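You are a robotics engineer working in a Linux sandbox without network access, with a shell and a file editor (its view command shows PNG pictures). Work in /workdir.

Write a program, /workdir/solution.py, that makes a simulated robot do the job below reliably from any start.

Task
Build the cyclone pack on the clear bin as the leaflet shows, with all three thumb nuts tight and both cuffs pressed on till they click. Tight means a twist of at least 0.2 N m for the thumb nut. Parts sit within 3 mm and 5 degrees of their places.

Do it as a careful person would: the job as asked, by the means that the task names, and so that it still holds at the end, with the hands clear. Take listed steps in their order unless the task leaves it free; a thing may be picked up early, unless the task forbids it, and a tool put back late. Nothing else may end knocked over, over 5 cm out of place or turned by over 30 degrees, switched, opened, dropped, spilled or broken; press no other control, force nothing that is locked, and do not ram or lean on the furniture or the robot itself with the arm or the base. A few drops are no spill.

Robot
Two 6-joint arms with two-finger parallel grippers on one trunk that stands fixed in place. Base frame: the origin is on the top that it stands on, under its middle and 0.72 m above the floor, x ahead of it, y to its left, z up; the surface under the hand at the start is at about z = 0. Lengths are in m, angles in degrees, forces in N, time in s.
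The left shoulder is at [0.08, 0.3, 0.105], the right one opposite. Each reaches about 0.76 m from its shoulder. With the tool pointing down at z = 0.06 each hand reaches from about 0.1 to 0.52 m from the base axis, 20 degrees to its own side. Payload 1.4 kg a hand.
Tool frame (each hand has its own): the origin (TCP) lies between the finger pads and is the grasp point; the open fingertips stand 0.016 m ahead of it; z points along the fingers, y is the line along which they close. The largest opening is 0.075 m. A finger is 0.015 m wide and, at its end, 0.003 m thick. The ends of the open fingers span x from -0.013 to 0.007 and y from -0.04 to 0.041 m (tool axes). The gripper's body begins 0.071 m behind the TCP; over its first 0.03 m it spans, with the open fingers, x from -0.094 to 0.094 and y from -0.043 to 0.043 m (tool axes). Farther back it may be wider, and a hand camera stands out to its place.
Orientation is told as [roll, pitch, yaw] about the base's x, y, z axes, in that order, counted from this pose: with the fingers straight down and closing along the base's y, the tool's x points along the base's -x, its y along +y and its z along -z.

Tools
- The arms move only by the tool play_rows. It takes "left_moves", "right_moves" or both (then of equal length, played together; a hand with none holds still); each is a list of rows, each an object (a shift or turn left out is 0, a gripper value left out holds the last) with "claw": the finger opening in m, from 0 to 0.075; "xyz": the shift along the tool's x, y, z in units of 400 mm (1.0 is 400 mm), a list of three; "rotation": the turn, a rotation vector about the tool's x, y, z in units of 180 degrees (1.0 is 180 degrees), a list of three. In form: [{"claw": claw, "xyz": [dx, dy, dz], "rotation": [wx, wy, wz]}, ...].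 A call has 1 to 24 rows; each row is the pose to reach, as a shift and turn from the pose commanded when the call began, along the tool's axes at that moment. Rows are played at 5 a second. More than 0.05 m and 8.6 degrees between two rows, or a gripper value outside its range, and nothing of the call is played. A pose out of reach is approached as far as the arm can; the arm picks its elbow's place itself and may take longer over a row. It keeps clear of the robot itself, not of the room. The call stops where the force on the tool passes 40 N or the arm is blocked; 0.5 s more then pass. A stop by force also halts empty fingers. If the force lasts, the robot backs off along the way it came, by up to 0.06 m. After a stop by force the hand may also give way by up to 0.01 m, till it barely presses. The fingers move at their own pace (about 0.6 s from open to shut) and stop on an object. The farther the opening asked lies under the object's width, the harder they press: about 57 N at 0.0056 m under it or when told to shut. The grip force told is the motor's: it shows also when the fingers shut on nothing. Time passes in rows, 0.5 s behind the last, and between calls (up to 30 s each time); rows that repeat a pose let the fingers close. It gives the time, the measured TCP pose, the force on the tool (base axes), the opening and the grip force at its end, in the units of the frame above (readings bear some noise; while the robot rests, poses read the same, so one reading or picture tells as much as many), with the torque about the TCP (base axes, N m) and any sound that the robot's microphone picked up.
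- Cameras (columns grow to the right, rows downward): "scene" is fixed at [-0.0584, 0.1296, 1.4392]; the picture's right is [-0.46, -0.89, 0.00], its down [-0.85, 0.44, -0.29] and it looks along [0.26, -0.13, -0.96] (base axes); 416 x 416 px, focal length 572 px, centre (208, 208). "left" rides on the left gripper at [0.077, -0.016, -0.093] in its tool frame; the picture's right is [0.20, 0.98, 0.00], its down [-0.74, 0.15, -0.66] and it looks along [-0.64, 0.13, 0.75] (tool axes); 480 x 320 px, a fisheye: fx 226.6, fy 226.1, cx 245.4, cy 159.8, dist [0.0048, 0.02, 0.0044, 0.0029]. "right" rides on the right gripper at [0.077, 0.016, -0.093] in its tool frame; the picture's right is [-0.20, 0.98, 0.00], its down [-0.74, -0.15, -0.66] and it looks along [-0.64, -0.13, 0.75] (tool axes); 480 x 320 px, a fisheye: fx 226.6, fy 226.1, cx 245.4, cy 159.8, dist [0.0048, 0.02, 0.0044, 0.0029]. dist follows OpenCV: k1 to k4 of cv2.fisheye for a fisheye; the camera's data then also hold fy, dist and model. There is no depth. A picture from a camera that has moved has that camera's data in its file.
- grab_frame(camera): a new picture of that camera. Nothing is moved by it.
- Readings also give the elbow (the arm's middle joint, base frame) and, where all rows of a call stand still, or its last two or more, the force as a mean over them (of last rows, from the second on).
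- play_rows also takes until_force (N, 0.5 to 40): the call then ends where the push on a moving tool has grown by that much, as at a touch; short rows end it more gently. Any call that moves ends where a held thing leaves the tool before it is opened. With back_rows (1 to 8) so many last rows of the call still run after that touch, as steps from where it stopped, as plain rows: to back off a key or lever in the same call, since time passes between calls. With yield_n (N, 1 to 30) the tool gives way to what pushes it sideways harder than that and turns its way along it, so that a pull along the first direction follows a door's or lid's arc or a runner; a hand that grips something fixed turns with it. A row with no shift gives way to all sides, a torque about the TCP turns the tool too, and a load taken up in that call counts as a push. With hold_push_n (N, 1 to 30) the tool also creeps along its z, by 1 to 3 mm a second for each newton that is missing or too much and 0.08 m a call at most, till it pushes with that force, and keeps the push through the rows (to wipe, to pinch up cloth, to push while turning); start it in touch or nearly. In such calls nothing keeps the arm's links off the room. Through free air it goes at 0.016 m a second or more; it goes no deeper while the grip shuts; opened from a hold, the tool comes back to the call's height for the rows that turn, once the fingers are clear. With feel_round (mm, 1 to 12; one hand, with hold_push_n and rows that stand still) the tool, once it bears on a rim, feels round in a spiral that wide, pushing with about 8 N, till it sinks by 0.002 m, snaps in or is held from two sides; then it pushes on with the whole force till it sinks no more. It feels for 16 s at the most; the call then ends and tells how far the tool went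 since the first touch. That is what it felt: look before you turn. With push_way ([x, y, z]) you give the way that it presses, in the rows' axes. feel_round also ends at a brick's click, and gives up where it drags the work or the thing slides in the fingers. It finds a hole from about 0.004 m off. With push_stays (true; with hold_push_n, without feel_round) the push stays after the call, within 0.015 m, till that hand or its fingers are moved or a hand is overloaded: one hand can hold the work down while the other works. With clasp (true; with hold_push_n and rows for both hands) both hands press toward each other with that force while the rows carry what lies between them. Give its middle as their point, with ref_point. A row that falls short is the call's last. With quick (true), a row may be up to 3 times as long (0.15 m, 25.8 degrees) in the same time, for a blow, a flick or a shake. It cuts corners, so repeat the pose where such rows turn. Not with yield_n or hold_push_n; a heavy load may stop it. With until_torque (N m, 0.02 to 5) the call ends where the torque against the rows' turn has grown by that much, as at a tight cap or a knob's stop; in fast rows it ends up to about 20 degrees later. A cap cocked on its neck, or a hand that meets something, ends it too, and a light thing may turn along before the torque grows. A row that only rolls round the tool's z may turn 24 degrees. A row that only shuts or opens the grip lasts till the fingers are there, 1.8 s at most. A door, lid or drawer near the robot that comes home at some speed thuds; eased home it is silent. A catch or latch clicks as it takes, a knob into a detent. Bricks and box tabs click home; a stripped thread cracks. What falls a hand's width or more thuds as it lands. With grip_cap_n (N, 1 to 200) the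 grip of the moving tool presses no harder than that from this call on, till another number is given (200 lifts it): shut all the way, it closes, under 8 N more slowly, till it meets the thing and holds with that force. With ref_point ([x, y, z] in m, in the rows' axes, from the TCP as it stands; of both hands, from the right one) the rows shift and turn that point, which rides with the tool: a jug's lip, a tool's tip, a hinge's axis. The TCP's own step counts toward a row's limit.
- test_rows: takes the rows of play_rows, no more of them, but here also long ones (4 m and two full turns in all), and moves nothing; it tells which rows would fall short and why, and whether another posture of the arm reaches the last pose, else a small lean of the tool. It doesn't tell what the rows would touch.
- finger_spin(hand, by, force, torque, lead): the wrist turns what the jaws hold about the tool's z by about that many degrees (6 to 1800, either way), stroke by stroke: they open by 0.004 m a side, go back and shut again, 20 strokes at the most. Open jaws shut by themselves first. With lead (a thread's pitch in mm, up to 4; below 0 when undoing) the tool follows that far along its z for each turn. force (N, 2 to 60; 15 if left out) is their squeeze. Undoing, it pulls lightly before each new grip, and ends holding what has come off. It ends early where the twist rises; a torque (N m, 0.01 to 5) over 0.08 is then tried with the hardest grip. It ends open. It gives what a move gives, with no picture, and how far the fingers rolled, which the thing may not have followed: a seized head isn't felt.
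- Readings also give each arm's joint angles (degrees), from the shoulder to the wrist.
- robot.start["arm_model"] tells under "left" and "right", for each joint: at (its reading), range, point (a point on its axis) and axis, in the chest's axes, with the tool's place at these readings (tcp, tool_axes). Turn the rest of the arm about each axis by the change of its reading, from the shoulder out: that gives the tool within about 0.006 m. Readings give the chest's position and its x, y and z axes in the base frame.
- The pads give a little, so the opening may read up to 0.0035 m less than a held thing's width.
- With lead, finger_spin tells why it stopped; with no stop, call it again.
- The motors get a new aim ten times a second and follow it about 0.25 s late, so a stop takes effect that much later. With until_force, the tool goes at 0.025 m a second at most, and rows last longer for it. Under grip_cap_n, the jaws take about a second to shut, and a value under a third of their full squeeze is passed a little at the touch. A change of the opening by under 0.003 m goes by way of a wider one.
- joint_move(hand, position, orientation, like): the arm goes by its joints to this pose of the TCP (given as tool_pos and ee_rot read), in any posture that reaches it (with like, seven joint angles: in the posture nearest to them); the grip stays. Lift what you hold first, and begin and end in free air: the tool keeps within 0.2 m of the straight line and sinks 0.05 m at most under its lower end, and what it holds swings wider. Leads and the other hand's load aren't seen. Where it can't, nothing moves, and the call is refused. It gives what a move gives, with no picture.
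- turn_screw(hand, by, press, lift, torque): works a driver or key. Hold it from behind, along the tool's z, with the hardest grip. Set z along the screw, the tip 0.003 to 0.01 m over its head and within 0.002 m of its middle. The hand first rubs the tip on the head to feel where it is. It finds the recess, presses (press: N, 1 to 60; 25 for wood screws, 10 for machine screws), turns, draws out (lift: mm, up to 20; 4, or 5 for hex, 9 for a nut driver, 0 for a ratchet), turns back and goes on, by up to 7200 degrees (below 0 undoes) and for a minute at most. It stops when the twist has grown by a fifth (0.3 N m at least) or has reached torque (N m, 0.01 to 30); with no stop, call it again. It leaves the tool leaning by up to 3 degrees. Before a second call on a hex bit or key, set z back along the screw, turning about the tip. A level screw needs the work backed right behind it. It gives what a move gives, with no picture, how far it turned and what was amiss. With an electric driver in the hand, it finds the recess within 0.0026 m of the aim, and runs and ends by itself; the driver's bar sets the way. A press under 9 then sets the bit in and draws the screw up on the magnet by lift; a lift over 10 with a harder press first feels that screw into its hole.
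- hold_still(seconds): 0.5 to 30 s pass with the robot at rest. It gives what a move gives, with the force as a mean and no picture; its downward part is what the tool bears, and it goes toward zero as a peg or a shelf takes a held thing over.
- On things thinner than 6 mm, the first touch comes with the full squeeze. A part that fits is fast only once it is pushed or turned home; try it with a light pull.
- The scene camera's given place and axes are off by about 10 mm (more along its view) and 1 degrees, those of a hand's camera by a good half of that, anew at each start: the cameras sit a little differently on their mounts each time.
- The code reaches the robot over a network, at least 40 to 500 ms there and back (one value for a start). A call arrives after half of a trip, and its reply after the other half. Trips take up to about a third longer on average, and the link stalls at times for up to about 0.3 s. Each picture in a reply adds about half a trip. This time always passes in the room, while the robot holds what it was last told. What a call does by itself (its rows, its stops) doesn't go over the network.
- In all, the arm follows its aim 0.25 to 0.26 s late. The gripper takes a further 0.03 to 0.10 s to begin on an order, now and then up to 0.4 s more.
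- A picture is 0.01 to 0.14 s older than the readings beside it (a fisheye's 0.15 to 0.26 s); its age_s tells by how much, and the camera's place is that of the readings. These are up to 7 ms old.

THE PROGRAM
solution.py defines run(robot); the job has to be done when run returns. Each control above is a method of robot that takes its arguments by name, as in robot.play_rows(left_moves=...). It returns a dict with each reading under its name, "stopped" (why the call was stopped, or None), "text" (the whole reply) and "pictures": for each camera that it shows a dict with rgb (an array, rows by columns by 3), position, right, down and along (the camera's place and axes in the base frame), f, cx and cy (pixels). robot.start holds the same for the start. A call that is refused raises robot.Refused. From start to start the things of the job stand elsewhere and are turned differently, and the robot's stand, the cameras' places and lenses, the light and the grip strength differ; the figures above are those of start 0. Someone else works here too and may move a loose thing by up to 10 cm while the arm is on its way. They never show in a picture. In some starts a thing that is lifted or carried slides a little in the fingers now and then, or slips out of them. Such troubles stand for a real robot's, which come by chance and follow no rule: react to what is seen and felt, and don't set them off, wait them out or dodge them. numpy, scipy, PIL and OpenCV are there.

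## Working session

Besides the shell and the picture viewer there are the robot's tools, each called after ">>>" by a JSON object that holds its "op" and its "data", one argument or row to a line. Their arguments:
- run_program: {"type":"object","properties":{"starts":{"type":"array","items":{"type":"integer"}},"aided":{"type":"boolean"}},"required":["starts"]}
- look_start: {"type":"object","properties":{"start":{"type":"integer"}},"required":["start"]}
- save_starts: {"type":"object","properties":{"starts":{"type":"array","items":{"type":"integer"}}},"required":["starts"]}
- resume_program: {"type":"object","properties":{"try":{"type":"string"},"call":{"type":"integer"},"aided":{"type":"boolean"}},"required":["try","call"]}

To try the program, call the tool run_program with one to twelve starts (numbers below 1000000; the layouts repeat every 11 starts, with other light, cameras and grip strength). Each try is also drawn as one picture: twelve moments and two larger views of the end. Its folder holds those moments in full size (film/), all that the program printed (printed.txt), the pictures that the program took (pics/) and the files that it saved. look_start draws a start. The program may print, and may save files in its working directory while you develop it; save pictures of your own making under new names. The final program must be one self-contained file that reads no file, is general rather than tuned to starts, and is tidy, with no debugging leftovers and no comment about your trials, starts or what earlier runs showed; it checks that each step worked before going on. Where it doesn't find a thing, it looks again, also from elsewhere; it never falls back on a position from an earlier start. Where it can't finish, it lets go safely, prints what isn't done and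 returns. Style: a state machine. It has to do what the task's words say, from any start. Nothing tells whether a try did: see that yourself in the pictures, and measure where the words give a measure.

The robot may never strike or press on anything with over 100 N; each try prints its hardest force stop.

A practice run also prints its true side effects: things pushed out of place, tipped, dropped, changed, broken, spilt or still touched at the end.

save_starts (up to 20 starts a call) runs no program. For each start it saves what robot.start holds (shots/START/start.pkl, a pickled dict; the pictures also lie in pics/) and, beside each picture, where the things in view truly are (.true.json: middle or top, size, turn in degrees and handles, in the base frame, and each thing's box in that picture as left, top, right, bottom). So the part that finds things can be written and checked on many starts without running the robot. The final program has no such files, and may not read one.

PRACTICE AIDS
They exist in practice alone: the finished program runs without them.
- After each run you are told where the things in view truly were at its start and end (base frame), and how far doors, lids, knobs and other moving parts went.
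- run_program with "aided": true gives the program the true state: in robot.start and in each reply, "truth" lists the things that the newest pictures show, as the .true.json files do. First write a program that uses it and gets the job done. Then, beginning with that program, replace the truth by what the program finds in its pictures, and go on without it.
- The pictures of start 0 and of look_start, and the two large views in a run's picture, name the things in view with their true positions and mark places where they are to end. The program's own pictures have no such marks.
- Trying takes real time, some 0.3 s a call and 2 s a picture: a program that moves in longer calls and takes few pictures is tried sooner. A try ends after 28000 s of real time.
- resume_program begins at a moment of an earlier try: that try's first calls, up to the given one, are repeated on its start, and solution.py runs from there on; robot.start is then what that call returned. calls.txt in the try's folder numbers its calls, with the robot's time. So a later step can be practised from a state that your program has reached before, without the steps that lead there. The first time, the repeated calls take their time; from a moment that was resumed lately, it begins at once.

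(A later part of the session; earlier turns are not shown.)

```bash
cd /workdir; wc -l src/*.py; cat mk.sh; cat src/a_base.py
```

```text
   377 src/a_base.py
   226 src/c_fit.py
   231 src/c_gauge.py
   180 src/d_parts.py
   195 src/d_search.py
   207 src/e_arm.py
   242 src/f_plan.py
   464 src/g_job.py
  2122 total
#!/bin/bash
# usage: mk.sh tail-file "python assignments"
cat src/*.py dev/t_common.py $1 > solution.py; echo -e "$2" >> solution.py; python3 -m py_compile solution.py
"""Builds the cyclone pack on the clear bin with two arms and their hand cameras."""
import copy
import math
import time

import cv2
import numpy as np
import scipy.sparse as sparse
from scipy.optimize import linear_sum_assignment
from scipy.spatial import ConvexHull
from scipy.spatial.transform import Rotation

cv2.setNumThreads(1)

HANDS = ("left", "right")
SIDE = {"left": 1, "right": -1}
JOINTS = [0, 1, 3, 4, 5, 6]
TOOL_DOWN = np.diag([-1.0, 1.0, -1.0])
UP = np.array([0.0, 0.0, 1.0])
MM = 0.001


# ---------------------------------------------------------------- geometry

def norm(v):
    return math.sqrt(float(np.dot(v, v)))


def wrap(degrees):
    return (degrees + 180.0) % 360.0 - 180.0


def turn(vector):
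    """Rotation matrix of a rotation vector."""
    angle = norm(vector)
    if angle < 1e-12:
        return np.eye(3)
    x, y, z = np.asarray(vector) / angle
    c, s = math.cos(angle), math.sin(angle)
    d = 1 - c
    return np.array([[c + x * x * d, x * y * d - z * s, x * z * d + y * s],
                     [x * y * d + z * s, c + y * y * d, y * z * d - x * s],
                     [x * z * d - y * s, y * z * d + x * s, c + z * z * d]])


def turn_vector(R):
    """Rotation vector of a rotation matrix."""
    v = 0.5 * np.array([R[2, 1] - R[1, 2], R[0, 2] - R[2, 0], R[1, 0] - R[0, 1]])
    s, c = norm(v), 0.5 * (R[0, 0] + R[1, 1] + R[2, 2] - 1)
    if c < -0.9:
        return Rotation.from_matrix(R).as_rotvec()
    return v if s < 1e-9 else v * (math.atan2(s, c) / s)


def yaw_turn(degrees):
    return turn(UP * math.radians(degrees))


def pose(position=(0, 0, 0), R=None):
    T = np.eye(4)
    T[:3, 3] = position
    if R is not None:
        T[:3, :3] = R
    return T


def inverse(T):
    return pose(-T[:3, :3].T @ T[:3, 3], T[:3, :3].T)


def apply(T, points):
    return np.asarray(points) @ T[:3, :3].T + T[:3, 3]


def shifted(T, shift):
    return pose(T[:3, 3] + shift, T[:3, :3])


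def nudged(T, step):
    """T moved by step[:3] and turned about its own origin by step[3:] (outer axes)."""
    return pose(T[:3, 3] + step[:3], turn(step[3:]) @ T[:3, :3])


def gap(A, B):
    """The step that nudges A onto B."""
    return np.concatenate([B[:3, 3] - A[:3, 3], turn_vector(B[:3, :3] @ A[:3, :3].T)])


def yaw_of(T):
    return math.degrees(math.atan2(T[1, 0] - T[0, 1], T[0, 0] + T[1, 1]))


def lean_of(T):
    return math.degrees(math.acos(min(1.0, max(-1.0, T[2, 2]))))


def tool_axes(heading, tilt):
    """Fingers leaning by tilt towards heading, closing along a level line."""
    return yaw_turn(heading) @ turn([0, -math.radians(tilt), 0]) @ TOOL_DOWN


def read_pose(reply, hand):
    R = Rotation.from_euler("xyz", reply[hand + "_ee_rot"], degrees=True).as_matrix()
    return pose(reply[hand + "_tool_pos"], R @ TOOL_DOWN)


def read_joints(reply, hand):
    return np.radians(np.array(reply[hand + "_joint angles"], float)[JOINTS])


def cross_rows(a, b):
    return a[..., [1, 2, 0]] * b[..., [2, 0, 1]] - a[..., [2, 0, 1]] * b[..., [1, 2, 0]]


def angle_about(axis, a, b):
    """The turn about axis that takes the direction a nearest to b."""
    return math.atan2(axis @ cross_rows(a, b), a @ b - (a @ axis) * (b @ axis))


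# ---------------------------------------------------------------- arm model

class Chain:
    """Kinematics of one arm and the errors between its readings and its true pose."""

    OFFSETS, MOUNT, SAG = slice(0, 6), slice(6, 12), slice(12, 16)
    LENS, BASE, LINKS = slice(16, 20), slice(20, 26), slice(26, 41)
    ERROR_MEAN = np.r_[np.radians([0, 0.2, -0.6, 0, 0, 0]), np.zeros(6), np.radians([0.05, 0.12, 0.27, 0.66]),
                       0.35, 0.2, -0.6, 0, 0, 0, -2 * MM, np.radians([0, -0.9, 0]), np.zeros(15)]
    ERROR_SPREAD = np.r_[np.radians([1, 1, 1.5, 3, 3, 4]), [7 * MM] * 3, np.radians([0.5] * 3),
                         np.radians([0.03, 0.07, 0.12, 0.3]), 0.4, 0.4, 0.6, 0.6,
                         6 * MM, 6 * MM, 3 * MM, np.radians([0.6, 0.6, 0.3]), [0.6 * MM] * 15]
    PLAY = np.radians([0.11, 0.02, 0.02, 0.02, 0.06, 0.03])

    def __init__(self, model, chest):
        self.zero = np.radians(np.array(model["at"])[JOINTS])
        self.limits = np.radians(np.array(model["range"])[JOINTS])
        self.points = np.array(model["point"])[JOINTS] + chest
        axes = np.array(model["axis"])[JOINTS]
        self.axes = axes / np.linalg.norm(axes, axis=1)[:, None]
        R = Rotation.from_matrix(np.array(model["tool_axes"]).T).as_matrix()
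        self.tool = pose(np.array(model["tcp"]) + chest, R)
        self.errors, self.white = self.ERROR_MEAN.copy(), np.full(3, 180.0)

    def frames(self, q, flawed=False):
        """Tool pose, a point on and the direction of each joint axis, and each link's turn."""
        R, t = np.eye(3), np.zeros(3)
        if flawed:
            base, links = self.errors[self.BASE], self.errors[self.LINKS].reshape(5, 3)
            R = turn(base[3:])
            t = self.points[0] + base[:3] - R @ self.points[0]
        points, axes, turns = np.empty((6, 3)), np.empty((6, 3)), []
        for i in range(6):
            points[i] = R @ self.points[i] + t
            axes[i] = R @ self.axes[i]
            Q = turn(axes[i] * (q[i] - self.zero[i]))
            R, t = Q @ R, Q @ (t - points[i]) + points[i]
            turns.append(R)
            if flawed and i < 5:
                t = t + R @ links[i]
        return pose(t, R) @ self.tool, points, axes, turns

    def forward(self, q):
        """The pose of the tool as the robot reads and commands it."""
        return self.frames(q)[0]

    def true_angles(self, q, drift):
        """drift tells, from -1 to 1, on which side of its play each joint lies."""
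        angles = q + self.errors[self.OFFSETS] - self.PLAY * drift
        angles[1:5] += self.errors[self.SAG] * self.weight_torque(q)[1:5]
        return angles

    def true_pose(self, q, drift=0.0):
        return self.frames(self.true_angles(q, drift), True)[0]

    def mount(self):
        error = self.errors[self.MOUNT]
        return pose(error[:3], turn(error[3:]))

    def error_slopes(self, q, camera):
        """How the camera's pose (6) and lens (4) change with each of the errors."""
        _, pivots, axes, turns = self.frames(self.true_angles(q, 0.0), True)
        eye, slopes = camera[:3, 3], np.zeros((10, len(self.errors)))
        joints = np.vstack([cross_rows(axes, eye - pivots).T, axes.T])
        slopes[:6, self.OFFSETS] = joints
        slopes[:6, self.MOUNT] = np.kron(np.eye(2), camera[:3, :3])
        slopes[:6, self.SAG] = joints[:, 1:5] * self.weight_torque(q)[1:5]
        slopes[6:, self.LENS] = np.eye(4)
        slopes[:6, self.BASE] = np.eye(6)
        slopes[:3, self.BASE][:, 3:] = cross_rows(np.eye(3), eye - pivots[0]).T
        slopes[:3, self.LINKS] = np.hstack(turns[:5])
        return slopes

    def weight_torque(self, q):
        """Torque of the arm's own weight on each joint."""
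        T, p, axes, _ = self.frames(q)
        centres = [(p[1] + p[2]) / 2, (p[2] + p[3]) / 2, (p[3] + p[4]) / 2, p[5],
                   apply(T, [-0.04, 0, -0.09])]
        torque = np.zeros(6)
        for link, (mass, centre) in enumerate(zip((1.2, 0.9, 0.4, 0.4, 0.6), centres)):
            lever = centre - p[:link + 2]
            a = axes[:link + 2]
            torque[:link + 2] += 9.81 * mass * (a[:, 1] * lever[:, 0] - a[:, 0] * lever[:, 1])
        return torque

    def jacobian(self, q, flawed=False):
        T, points, axes, _ = self.frames(q, flawed)
        return T, np.vstack([cross_rows(axes, T[:3, 3] - points).T, axes.T])

    def guess(self, T):
        """Joint angles for T in closed form, good to a degree or two, and whatever their limits."""
        p, axes = self.points, self.axes
        wrist = p[4] + axes[4] * ((p[5] - p[4]) @ axes[4])
        motion = T @ inverse(self.tool)
        swing = angle_about(axes[0], wrist - p[0], apply(motion, wrist) - p[0])
        motion = pose(p[0], turn(-swing * axes[0])) @ pose(-p[0]) @ motion
        last = motion[:3, :3] @ axes[5]
        pitch = angle_about(axes[1], axes[4], cross_rows(axes[1], last))
        R = turn(pitch * axes[1])
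        bend = angle_about(axes[4], axes[5], R.T @ last)
        roll = turn_vector((R @ turn(bend * axes[4])).T @ motion[:3, :3]) @ axes[5]
        span = apply(motion, wrist) - R @ (wrist - p[3]) - p[1]
        upper, fore = p[2] - p[1], p[3] - p[2]
        a, b, c = norm(upper), norm(fore), norm(span)
        elbow = math.acos(min(1.0, max(-1.0, (c * c - a * a - b * b) / (2 * a * b))))
        elbow -= angle_about(axes[1], upper, fore)
        shoulder = angle_about(axes[1], upper + turn(elbow * axes[1]) @ fore, span)
        q = self.zero + [swing, shoulder, elbow, pitch - shoulder - elbow, bend, roll]
        return (q - self.errors[self.OFFSETS] + math.pi) % (2 * math.pi) - math.pi

    def solve(self, T, margin=3.0):
        """Joint readings at which the tool truly is at T, or None."""
        low = self.limits[:, 0] + math.radians(margin)
        high = self.limits[:, 1] - math.radians(margin)
        low[2] = max(low[2], math.radians(14))
        q = self.guess(T)
        for step in range(6):
            slack = 0.0 if step > 1 else 0.1
            if (q < low - slack).any() or (q > high + slack).any():
                return None
            now, J = self.jacobian(self.true_angles(q, 0.0), True)
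            error = gap(now, T)
            if step > 1 and norm(error) < 5e-5:
                return q
            q = q + J.T @ np.linalg.solve(J @ J.T + 1e-7 * np.eye(6), error)
        return None

    def fine_angles(self, q, T):
        """The joint readings q made finer by the reading T of the tool's pose."""
        now, J = self.jacobian(q)
        weight = np.r_[[12.0] * 3, [1.0] * 3]
        J = J * weight[:, None]
        return q + np.linalg.solve(J.T @ J + np.eye(6), J.T @ (gap(now, T) * weight))


# ---------------------------------------------------------------- cameras

def hull_planes(corners):
    """Faces of the convex body with these corners (mm)."""
    return np.unique(ConvexHull(np.array(corners) * MM).equations.round(7), axis=0)


def finger_piece(*levels):
    return hull_planes([(x, y, z) for z, back, thick in levels for x in (7, back) for y in (0, thick)])


FINGER_HULLS = [finger_piece((16, -5, 2.8), (9, -10.5, 3.9), (-11.8, -29, 7.4)),
                finger_piece((-11.8, -29, 7.4), (-45, -59, 21.4), (-58, -72, 25))]
PALM_HULL = hull_planes([(x, y, z) for x in (-94, 8) for y in (-50, 50) for z in (-54, -130)])


class View:
    """A hand camera's picture with its calibrated pose."""

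    def __init__(self, picture, hand, chain, q, drift, opening, other_arm):
        self.rgb = np.asarray(picture["rgb"])
        self.hand, self.chain, self.q, self.drift, self.opening = hand, chain, q, drift, opening
        axes = np.c_[picture["right"], picture["down"], picture["along"]]
        read = pose(picture["position"], Rotation.from_matrix(axes).as_matrix())
        self.on_tool = inverse(chain.forward(q)) @ read
        self.told = np.array([picture["f"], picture["fy"], picture["cx"], picture["cy"]], float)
        self.dist = np.array(picture["dist"], float)
        self.other_arm, self.gradient = other_arm, None
        self.recalibrate()

    def recalibrate(self):
        self.tool = self.chain.true_pose(self.q, self.drift)
        self.T = self.tool @ self.on_tool @ self.chain.mount()
        self.lens = self.told + self.chain.errors[Chain.LENS]

    def taken_from(self, q, other_arm):
        """The view, without a picture, that the same camera would have at the joint angles q."""
        view = copy.copy(self)
        view.q, view.drift, view.opening, view.other_arm = q, 0.0, 0.075, other_arm
        view.rgb = view.gradient = None
        view.recalibrate()
        return view

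    def inside(self, pixels):
        u, v = pixels[..., 0], pixels[..., 1]
        return (u > 3) & (u < 476) & (v > 3) & (v < 316) & (np.hypot(u - 245, v - 160) < 245)

    def behind_hand(self, points, margin=1.2 * MM):
        """Whether the camera's own hand hides each point."""
        back = inverse(self.tool)
        eye = apply(back, self.T[:3, 3])
        way = apply(back, points) - eye
        pieces = [(PALM_HULL, np.ones(3), 0.0)]
        pieces += [(planes, np.array([1, side, 1]), self.opening / 2) for planes in FINGER_HULLS for side in (-1, 1)]
        hidden = np.zeros(len(points), bool)
        for planes, mirror, out in pieces:
            rate = (way * mirror) @ planes[:, :3].T + 1e-12
            share = (margin - planes[:, 3] - planes[:, :3] @ (eye * mirror - [0, out, 0])) / rate
            enter = np.where(rate < 0, share, 0).max(1)
            hidden |= enter < np.where(rate > 0, share, 1).min(1, initial=1)
        return hidden

    def behind_other_arm(self, points):
        way = points - self.T[:3, 3]
        length = np.linalg.norm(way, axis=1)[:, None]
        centres = self.other_arm[:, :3] - self.T[:3, 3]
        along = np.clip((way / length) @ centres.T, 0, length)
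        return ((centres ** 2).sum(1) - 2 * along * ((way / length) @ centres.T) + along ** 2
                < self.other_arm[:, 3] ** 2).any(1)

    def shows(self, points, margin=1.2 * MM):
        """Whether each point is in the picture and not behind the robot."""
        shown = self.inside(self.project(points))
        shown[shown] = ~(self.behind_hand(points[shown], margin) | self.behind_other_arm(points[shown]))
        return shown

    def sees(self, point, within):
        """Whether the point is near and roughly ahead of the camera."""
        way = point - self.T[:3, 3]
        return norm(way) < within and way @ self.T[:3, 2] > 0.4 * norm(way)

    def free_pixels(self):
        """Mask of the pixels that show the room."""
        pixels = np.dstack(np.meshgrid(np.arange(120), np.arange(80))).reshape(-1, 2) * 4 + 1.5
        free = self.inside(pixels) & ~self.behind_hand(self.T[:3, 3] + self.rays(pixels), 3 * MM)
        return np.kron(free.reshape(80, 120), np.ones((4, 4))).astype(np.uint8)

    def slopes(self):
        """Colour gradients along x and y, on a scale that does not depend on the light."""
        if self.gradient is None:
            light = cv2.GaussianBlur((self.rgb.astype(np.float32) / 180) ** 2.2, (0, 0), 0.6)
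            around = cv2.blur(cv2.blur(light.mean(2), (15, 15)), (15, 15)) + 0.03
            gradient = np.dstack([cv2.Scharr(light, -1, 1, 0), cv2.Scharr(light, -1, 0, 1)])
            self.gradient = np.round(gradient * (52 * around ** -0.8)[..., None]).astype(np.int16)
        return self.gradient

    def bend(self, angle):
        k, a = self.dist, angle * angle
        return angle * (1 + a * (k[0] + a * (k[1] + a * (k[2] + a * k[3]))))

    def pixels_of(self, X):
        """Pixels of points given in the camera's frame."""
        r = np.hypot(X[..., 0], X[..., 1]) + 1e-12
        scale = self.bend(np.arctan2(r, X[..., 2])) / r
        return X[..., :2] * scale[..., None] * self.lens[:2] + self.lens[2:]

    def project(self, points):
        return self.pixels_of((np.asarray(points) - self.T[:3, 3]) @ self.T[:3, :3])

    def bearings(self, pixels):
        """Unit rays of pixels in the camera's frame."""
        xy = (np.asarray(pixels, float) - self.lens[2:]) / self.lens[:2]
        r = np.hypot(xy[..., 0], xy[..., 1]) + 1e-12
        table = np.linspace(0, 1.5, 600)
        angle = np.interp(r, self.bend(table), table)
        return np.concatenate([xy * (np.sin(angle) / r)[..., None], np.cos(angle)[..., None]], -1)

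    def rays(self, pixels):
        return self.bearings(pixels) @ self.T[:3, :3].T

    def on_plane(self, pixels, height):
        ray = self.rays(pixels)
        return self.T[:3, 3] + ray * ((height - self.T[2, 3]) / ray[..., 2])[..., None]
```

```bash
cd /workdir; cat src/g_job.py
```

```text
# ---------------------------------------------------------------- the job

OPEN = 0.075
THREAD_PITCH = 1.0 * MM
TIGHT_TWIST = 0.45
MOST_SETBACKS = 14


class Job:
    """The state machine. Each state is a method that returns the next state."""

    def __init__(self, robot):
        self.rig, self.room = Rig(robot), Room()
        self.arms = list(self.rig.arms.values())
        self.todo = [(kind, spot) for kind, spots in LEAFLET_STEPS for spot in spots]
        self.setbacks, self.searches = 0, 0
        self.views, self.clues, self.sample_view = [], [], {}
        self.arm = self.thing = self.spot = self.transfer = self.held = self.seat = self.swing = None

    def run(self):
        state = self.survey
        while state:
            state = state()

    # ------------------------------------------------------------ helpers

    def setback(self, text, state):
        """Goes on with state, unless the present step has gone wrong too often."""
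        print(f"Setback: {text}.")
        self.setbacks += 1
        return state if self.setbacks <= MOST_SETBACKS else self.give_up

    def obstacles(self, arm, but=None):
        return np.vstack([self.room.obstacles(but), arm.other().bulk(PARK)])

    def seat_of(self, kind, spot):
        return self.room.of(BIN)[0].T @ pose([spot[0] * MM, spot[1] * MM, kind.seat])

    def park(self, arm):
        return np.abs(arm.q - PARK).max() < 0.1 or self.go(arm, PARK)

    def go(self, arm, q, claw=None, then=()):
        """Takes the arm to the joint angles q, if the way is free and the robot could go on to then."""
        if q is not PARK and not self.park(arm.other()):
            return False
        carrying = arm is self.arm and self.held is not None
        body = hand_spheres(arm.hand, max(arm.opening, claw or 0))
        if carrying:
            body = np.vstack([body, balls(apply(self.held, self.thing.kind.skin))])
        obstacles = self.obstacles(arm, self.thing if carrying else None)
        route = plan_route(arm, arm.q, q, body, obstacles)
        if route is None or not arm.allows([*route, *then], claw):
            halves = [plan_route(arm, a, b, body, obstacles) for a, b in ((arm.q, SURVEY[15]), (SURVEY[15], q))]
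            route = halves[0] + halves[1] if all(halves) else None
            if route is None or not arm.allows([*route, *then], claw):
                return False
        return arm.travel(route, claw, 0.7 if carrying else 1.0)

    def pack_shift(self, view, bodies):
        """How the pack lies in this view against where it is expected."""
        pack = [(thing.kind.shape, thing.T) for thing in self.room.things
                if thing is not self.thing and (thing.fitted or thing.kind is BIN)]
        middle = shifted(self.room.of(BIN)[0].T, UP * 0.12)
        return fit_shapes(pack, [view], [MM, MM, 0.5 * MM, 0.002, 0.002, 0.003], middle, bodies).T

    def check_held(self):
        """Looks how the part sits in the fingers; returns the view."""
        view = self.arm.look()
        body, across = [(self.thing.kind.shape, view.tool @ self.held)], view.tool[:3, 1]
        ahead = np.cross(across, UP) / norm(across[:2])
        frame = pose(apply(view.tool, PAD), np.c_[ahead, across, np.cross(ahead, across)])
        fit = fit_shapes(body, [view], [0.7 * MM, 0.3 * MM, 0.7 * MM, 0.006, 0.03, 0.02], frame)
        slid = max((fit_shapes(body, [view], [3 * MM, 0.3 * MM, 6 * MM, 0.01, 0.1, 0.1], frame, reach=6,
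                               start=[0, 0, -z * MM, 0, 0, 0]) for z in (0, 3, 6, 10)), key=lambda fit: fit.quality)
        self.held = inverse(view.tool) @ (slid if slid.quality > fit.quality + 0.06 else fit).T @ body[0][1]
        return view

    def height(self):
        """How far the held part is above the pose where it is to go."""
        return (self.arm.pose() @ self.held)[2, 3] - self.seat[2, 3]

    def lose(self, thing, where):
        self.room.things.remove(thing)
        self.clues.append(where)
        self.views, self.searches = [], 0

    def clicked(self):
        news = [sound for sound in self.rig.sounds if "snap" in sound or "pop" in sound]
        return bool(news) and news[-1].rfind("snap") > news[-1].rfind("pop")

    # ------------------------------------------------------------ finding things

    def survey(self):
        """Looks over the table with both hands, calibrates the arms and finds the things."""
        for arm in self.arms:
            self.views.append(arm.look())
            arm.travel([PARK], OPEN)
        for arm in self.arms:
            for q in SURVEY:
                arm.travel([q])
                self.views.append(arm.look())
            arm.travel([PARK])
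        mounts = {}
        for arm in self.arms:
            own = [view for view in self.views if view.hand == arm.hand]
            mounts[arm.hand], self.sample_view[arm] = gauge_mount(own), own[-1]
        if None in mounts.values():
            return self.setback("the fingers do not show clearly", self.survey)
        adjustment = Adjustment(self.views, mounts)
        if not adjustment.match_features():
            return self.setback("the views do not fit together", self.survey)
        for arm in self.arms:
            arm.chain.white = table_colour([view for view in self.views if view.hand == arm.hand])
        for reach in (4, 3):
            if self.room.missing():
                self.room.take_stock(self.views)
            adjustment.match_things(self.room.things, reach)
        for thing in self.room.things:
            thing.T[2, 3] = 0
        self.room.height_doubt = 0.4 * MM
        self.room.add_fixtures(adjustment.sure_spots())
        return self.search if self.room.missing() else self.choose

    def search(self):
        """Looks for what is missing: first round where it last was, then where the table has been seen least."""
        points, bodies = self.room.free_points(), self.room.bodies()
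        need = np.prod([np.ones(len(points))] + [1 - 0.5 * sight_of(view, points, bodies) for view in self.views], 0)
        arms = self.arms
        if self.clues and self.searches < 2:
            away = np.min([np.linalg.norm(points[:, :2] - clue[:2], axis=1) for clue in self.clues], 0)
            need *= away < (0.13, 0.25)[self.searches]
            arms = [arm for arm in arms if any(clue[1] * SIDE[arm.hand] >= 0 for clue in self.clues)]
        self.searches += 1
        fresh = []
        for arm in arms:
            for q in plan_looks(arm, self.sample_view[arm], points, need, self.room, 6, self.searches):
                if self.go(arm, q, OPEN):
                    fresh.append(arm.look())
        self.views += fresh
        before = self.room.loose()
        self.room.take_stock(fresh)
        self.clues += [thing.T[:3, 3] for thing in before if thing not in self.room.things]
        if self.room.missing() and self.searches < 4:
            return self.search
        self.clues = []
        return self.choose

    # ------------------------------------------------------------ moving a part

    def choose(self):
        """Picks the part, the hand and the grip for the leaflet's next step."""
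        if not self.todo:
            return self.finish
        kind = self.todo[0][0]
        things = [thing for thing in self.room.loose() if thing.kind is kind]
        if not things or not self.room.of(BIN):
            self.views, self.searches = [], 2
            self.setbacks += 4
            return self.setback(f"the {BIN.name if things else kind.name} is not to be seen", self.search)
        spots = [spot for each, spot in self.todo if each is kind]
        places = [self.places_for(things[0], self.seat_of(kind, spot), rise_for(kind)) for spot in spots]
        picks = [self.picks_for(thing) for thing in things]
        ways = [[pair_up(thing, pick, place) for place in places] for thing, pick in zip(things, picks)]
        costs = np.array([[found[0].cost if found else 20.0 for found in row] for row in ways])
        pairs = sorted(zip(*linear_sum_assignment(costs)), key=lambda pair: costs[pair] + 10 * (costs[pair] > 3.5)
                       - 2 * (ways[pair[0]][pair[1]][0].place.cost if costs[pair] < 3.5 else 0))
        for i, j in pairs:
            self.spot = None
            relays = self.relays(things[i], picks[i], places[j]) if costs[i, j] > 3.5 else []
            if relays and relays[0].cost + 1 < costs[i, j] and self.approach(relays):
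                return self.pick
            self.spot = spots[j]
            if self.approach(ways[i][j]):
                return self.pick
        self.spot = None
        for i, j in pairs:
            if self.approach(self.relays(things[i], picks[i], places[j])) or self.approach(self.clearings(things[i])):
                return self.pick
        print(f"There is no way to bring the {kind.name} to its place.")
        return self.give_up

    def picks_for(self, thing):
        return {arm: plan_picks(arm, thing, self.obstacles(arm, thing)) for arm in self.arms}

    def places_for(self, thing, goal, rise):
        return {arm: plan_places(arm, thing.kind, goal, rise, self.obstacles(arm, thing)) for arm in self.arms}

    def relays(self, thing, picks, places=None):
        """Transfers to free spots of the table; their cost includes that of going on from there to the places."""
        kind, found = thing.kind, []
        goals = [pose([x, y, 0]) for x in np.arange(0.16, 0.52, 0.04) for y in np.arange(-0.32, 0.33, 0.04)]
        spaces = [min(0.045, self.room.space_for(kind, goal)) for goal in goals]
        ranks = [norm(goal[:3, 3] - thing.T[:3, 3]) - 10 * space for goal, space in zip(goals, spaces)]
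        order = [k for k in np.argsort(ranks) if spaces[k] > 0.012] if any(picks.values()) else []
        for count, k in enumerate(order[:40]):
            if len(found) >= 6 and count >= 8:
                break
            transfers = pair_up(thing, picks, self.places_for(thing, goals[k], 0.03))[:2]
            if transfers:
                there = copy.copy(thing)
                there.T = goals[k]
                again = {arm: plan_picks(arm, there, self.obstacles(arm, thing)) for arm in self.arms}
                onward = pair_up(there, again, places or again)
                for transfer in transfers * bool(onward):
                    transfer.cost += onward[0].cost
                    found.append(transfer)
        return sorted(found, key=lambda transfer: transfer.cost)

    def clearings(self, thing):
        """Transfers that take one of a thing's near neighbours out of the way."""
        gaps = {other: clearance(balls(apply(thing.T, thing.kind.skin)), other.bulk())
                for other in self.room.loose() if other is not thing}
        for other in sorted(gaps, key=gaps.get):
            found = self.relays(other, self.picks_for(other)) if gaps[other] < 0.05 else []
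            if found:
                return found
        return []

    def approach(self, transfers):
        """Brings a hand over the part for the first of the transfers that it can get to."""
        for self.transfer in transfers[:12]:
            self.arm, self.thing, pick = self.transfer.arm, self.transfer.thing, self.transfer.pick
            if self.go(self.arm, pick.path[0], pick.opening, pick.path[1:]):
                return True
        return False

    def pick(self):
        """Checks that the part and its neighbours are still in their places, grips it and lifts it."""
        arm, thing, transfer = self.arm, self.thing, self.transfer
        view = arm.look()
        T, quality = self.room.fit(thing.kind, thing.T, [view], thing, 3 * MM, 6)
        gone = self.room.doubtful(view, thing) if self.setbacks < 3 else []
        if quality is not None and quality < 0.25:
            gone.append(thing)
        if gone:
            for each in gone:
                self.lose(each, each.T[:3, 3])
            return self.setback(f"the {gone[-1].kind.name} is not where it was", self.search)
        thing.T, moved = T, norm(T[:3, 3] - thing.T[:3, 3])
        if moved > 3 * MM:
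            return self.setback(f"the {thing.kind.name} has shifted", self.choose)
        goal = thing.T @ transfer.grasp
        arm.glide(shifted(goal, UP * 8 * MM), 0.008)
        arm.glide(goal, 0.002)
        if arm.settle(goal, (0.9 * MM, 1.4 * MM, 0.02), 3) or arm.settle(goal, (2 * MM, 2.5 * MM, 0.03), 6):
            arm.grip(0.0)
        if not arm.holds(thing.kind):
            arm.grip(transfer.pick.opening)
            arm.glide(shifted(goal, UP * transfer.pick.rise), 0.008)
            self.lose(thing, thing.T[:3, 3])
            return self.setback(f"the fingers did not get hold of the {thing.kind.name}", self.search)
        self.held = inverse(arm.pose()) @ thing.T
        self.held[1, 3] -= apply(self.held, UP * (thing.kind.tips + 8 * MM))[1]
        if transfer.pick.aside.any():
            arm.glide(shifted(goal, transfer.pick.aside + UP * 4 * MM), 0.003)
            arm.settle(shifted(goal, transfer.pick.aside + UP * 4 * MM), (1.2 * MM, 3 * MM, 0.05), 2)
        if arm.holds(thing.kind):
            arm.glide(shifted(goal, transfer.pick.aside + UP * (transfer.pick.rise + 3 * MM)), 0.006)
        return self.carry

    def carry(self):
        """Takes the part to just above its place."""
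        arm, place = self.arm, self.transfer.place
        if arm.holds(self.thing.kind):
            self.check_held()
            top = arm.chain.solve(shifted(self.transfer.goal, UP * place.rise) @ inverse(self.held), 1.0)
            if self.go(arm, place.path[0] if top is None else top) and arm.holds(self.thing.kind):
                self.seat = self.transfer.goal
                return self.insert if self.spot else self.set_down
        if not arm.holds(self.thing.kind):
            return self.dropped
        return self.setback(f"the way is barred for the {self.thing.kind.name}", self.carry)

    def dropped(self):
        """The part has left the fingers."""
        where, self.held = self.arm.pose()[:3, 3], None
        self.arm.shift(UP * 0.03)
        self.lose(self.thing, where)
        return self.setback(f"the {self.thing.kind.name} slipped out of the fingers", self.search)

    def set_down(self):
        """Stands the part on the table, to be gripped anew."""
        arm, thing = self.arm, self.thing
        above = shifted(self.seat, UP * 6 * MM)
        arm.glide(above @ inverse(self.held), 0.006)
        if arm.holds(thing.kind):
            self.check_held()
            arm.settle(above @ inverse(self.held), (2 * MM, 2.5 * MM, 0.01))
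            self.lower(self.seat)
        if not arm.holds(thing.kind):
            return self.dropped
        thing.T = shifted(self.seat, ((arm.pose() @ self.held)[:3, 3] - self.seat[:3, 3]) * [1, 1, 0])
        arm.grip(self.transfer.place.opening)
        self.held = None
        arm.glide(shifted(arm.pose(), UP * max(0.03, self.transfer.pick.rise)), 0.006)
        self.setbacks += 1
        print(f"Set the {thing.kind.name} down at a handier spot.")
        return self.choose if self.setbacks <= MOST_SETBACKS else self.give_up

    def insert(self):
        """Lines the part up over its guides and lowers it; where it sticks, tries again a little aside."""
        arm, kind = self.arm, self.thing.kind
        hover = kind.entry - kind.seat + 5 * MM
        self.rig.sounds.clear()
        for x, y in [(0, 0), (0, 0), *ring(4, 1.2 * MM), *ring(4, 2.2 * MM, 45)]:
            if self.height() > hover + 15 * MM:
                self.check_held()
            if not hover - 3 * MM < self.height() < hover + 8 * MM:
                arm.glide(shifted(self.seat, UP * hover) @ inverse(self.held), 0.006)
            if not arm.holds(kind):
                return self.dropped
            view = self.check_held()
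            self.seat = self.pack_shift(view, [(kind.shape, view.tool @ self.held)]) @ self.transfer.goal
            aim = shifted(self.seat, [x, y, 0])
            arm.settle(shifted(aim, UP * hover) @ inverse(self.held), (0.5 * MM, 2.5 * MM, 0.007), 5)
            lowest = self.lower(aim)
            if arm.holds(kind) and kind.proud + 1.8 * MM < lowest < kind.entry - kind.seat - 3 * MM:
                arm.press(10)
                lowest = self.height() + MM
                arm.press(0)
            if not arm.holds(kind):
                return self.dropped
            if lowest < kind.proud + 1.8 * MM:
                return self.click if kind in (INLET_CUFF, OUTLET_CUFF) else self.release
            print(f"The {kind.name} sticks {lowest / MM:.0f} mm above its seat.")
            hover = min(hover + 2 * MM, self.height() + 7 * MM)
        return self.give_up

    def lower(self, aim):
        """Lowers the held part towards the pose aim until it rests, and leaves it unloaded; returns its height."""
        arm, stalls = self.arm, 0
        while stalls < 2 and arm.holds(self.thing.kind) and self.height() > -6 * MM:
            before = self.height()
            step = 0.5 * gap(arm.pose(), aim @ inverse(self.held)) * (not stalls)
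            step[2] = -4 * MM if stalls else -np.clip(before + 3 * MM, 5 * MM, 7 * MM)
            arm.play(arm.line(step, 0.003))
            stalls = stalls + 1 if before - self.height() < -0.3 * step[2] else 0
        lowest = self.height()
        arm.glide(shifted(arm.pose(), -UP * MM), 0.005)
        return lowest

    def click(self):
        """Presses a cuff on until it is heard to snap."""
        for force in (6, 12, 18, 25, 32):
            if not self.clicked() and self.arm.holds(self.thing.kind):
                self.arm.press(force)
        self.arm.press(0)
        if self.clicked():
            return self.release
        return self.setback(f"the {self.thing.kind.name} does not click", self.insert)

    def release(self):
        """Lets go of the seated part and checks that it stays."""
        arm, thing, kind = self.arm, self.thing, self.thing.kind
        arm.grip(self.transfer.place.opening)
        self.held = None
        thing.T, thing.fitted = self.transfer.goal, True
        arm.glide(shifted(arm.pose(), UP * self.transfer.place.rise), 0.008)
        view = arm.look()
        T = self.pack_shift(view, [(kind.shape, thing.T)]) @ shifted(thing.T, UP * kind.proud * (kind is NUT))
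        fit_shapes([(kind.shape, T)], [view], [MM, MM, 3 * MM, 0.03, 0.03, 0.02], T, self.room.bodies(thing))
        return self.screw if kind is NUT else self.tick_off

    def tick_off(self):
        print(f"Done: {self.thing.kind.name}.")
        self.todo.remove((self.thing.kind, self.spot))
        self.setbacks = 0
        return self.choose

    # ------------------------------------------------------------ the thumb nuts

    def nut_pose(self, heading):
        """The tool's pose for a grip on the nut that is being turned."""
        return pose(self.seat[:3, 3] + UP * MM) @ grasp_pose(NUT, heading, self.swing.tilt)

    def sweep(self, start, end, row, drop=0.0, **options):
        """Turns the hand about the nut's axis."""
        chain = self.arm.chain
        path = [chain.solve(shifted(self.nut_pose(heading), -UP * drop), -1.0)
                for heading in np.linspace(start, end, 2 + int(abs(end - start) / row))[1:]]
        commands = [chain.forward(q) for q in path if q is not None]
        self.arm.play(commands + commands[-1:], **options)

    def grip_nut(self):
        """Brings the hand down round the nut, at the start of its swing, and shuts it."""
        goal = self.nut_pose(self.swing.start)
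        self.arm.get_in_step()
        if norm(gap(self.arm.pose(), goal)[:3]) > 6 * MM:
            self.arm.glide(goal, 0.004)
        self.arm.settle(goal, (1.5 * MM, 1.5 * MM, 0.05), 3)
        self.arm.grip(0.0)
        return self.arm.holds(NUT)

    def leave_nut(self):
        self.arm.grip(self.swing.reach.opening)
        self.arm.shift(UP * self.swing.reach.rise, 0.008)

    def screw(self):
        """Runs the nut down its stud, stroke by stroke, until the twist rises."""
        centre = self.thing.T[:3, 3]
        swings = [swing for arm in self.arms for swing in plan_swings(arm, centre, self.obstacles(arm, self.thing))]
        for self.swing in sorted(swings, key=lambda swing: -swing.worth):
            self.arm, reach = self.swing.arm, self.swing.reach
            if self.go(self.arm, reach.path[0], reach.opening, reach.path[1:]):
                break
        else:
            return self.give_up
        arm, start, end = self.arm, self.swing.start, self.swing.end
        foot = self.pack_shift(arm.look(), [(NUT.shape, self.thing.T)]) @ self.thing.T
        for turned in np.arange(0, 10 * 360, start - end):
            self.seat = shifted(foot, UP * max(0.0, NUT.proud - THREAD_PITCH * turned / 360))
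            if not self.grip_nut():
                self.leave_nut()
                return self.setback("the fingers did not get hold of the nut on its stud", self.screw)
            fresh = turned < 250
            self.sweep(start, end, 4 if fresh else 7.5, (5 if fresh else 1) * MM, until_torque=0.35)
            if arm.stopped:
                self.leave_nut()
                self.seat = foot
                return self.tighten
            arm.grip(reach.opening)
            self.sweep(end, start, 7.5)
        self.leave_nut()
        return self.setback("the nut turns without getting tight", self.screw)

    def tighten(self):
        """Turns the nut on in small steps until its twist is well above what counts as tight."""
        arm, start = self.arm, self.swing.start
        if not self.go(arm, self.swing.reach.path[0]):
            return self.setback("the hand cannot get back to the nut", self.screw)
        view = arm.look()
        T = self.pack_shift(view, [(NUT.shape, self.thing.T)]) @ self.thing.T
        fit_shapes([(NUT.shape, T)], [view], [0.5 * MM, 0.5 * MM, 3 * MM, 0, 0, 0], T, self.room.bodies(self.thing))
        twist = 0.0
        if self.grip_nut():
            for heading in np.arange(start, start - 36, -3):
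                self.sweep(heading, heading - 3, 2)
                twist = max(twist, arm.moment[2])
                if twist > TIGHT_TWIST:
                    break
        self.leave_nut()
        if twist > 0.75 * TIGHT_TWIST:
            print(f"The nut took a twist of {twist:.2f} N m.")
            return self.tick_off
        return self.setback("the nut is not tight yet", self.screw)

    # ------------------------------------------------------------ the end

    def finish(self):
        for arm in self.arms:
            self.park(arm)
        print("The cyclone pack is built.")

    def give_up(self):
        """Puts down what is held, takes the hands away and tells what is left."""
        for arm in self.arms:
            self.park(arm)
        print("Not done: " + ", ".join(kind.name for kind, _ in self.todo) + ".")


def run(robot):
    Job(robot).run()
```

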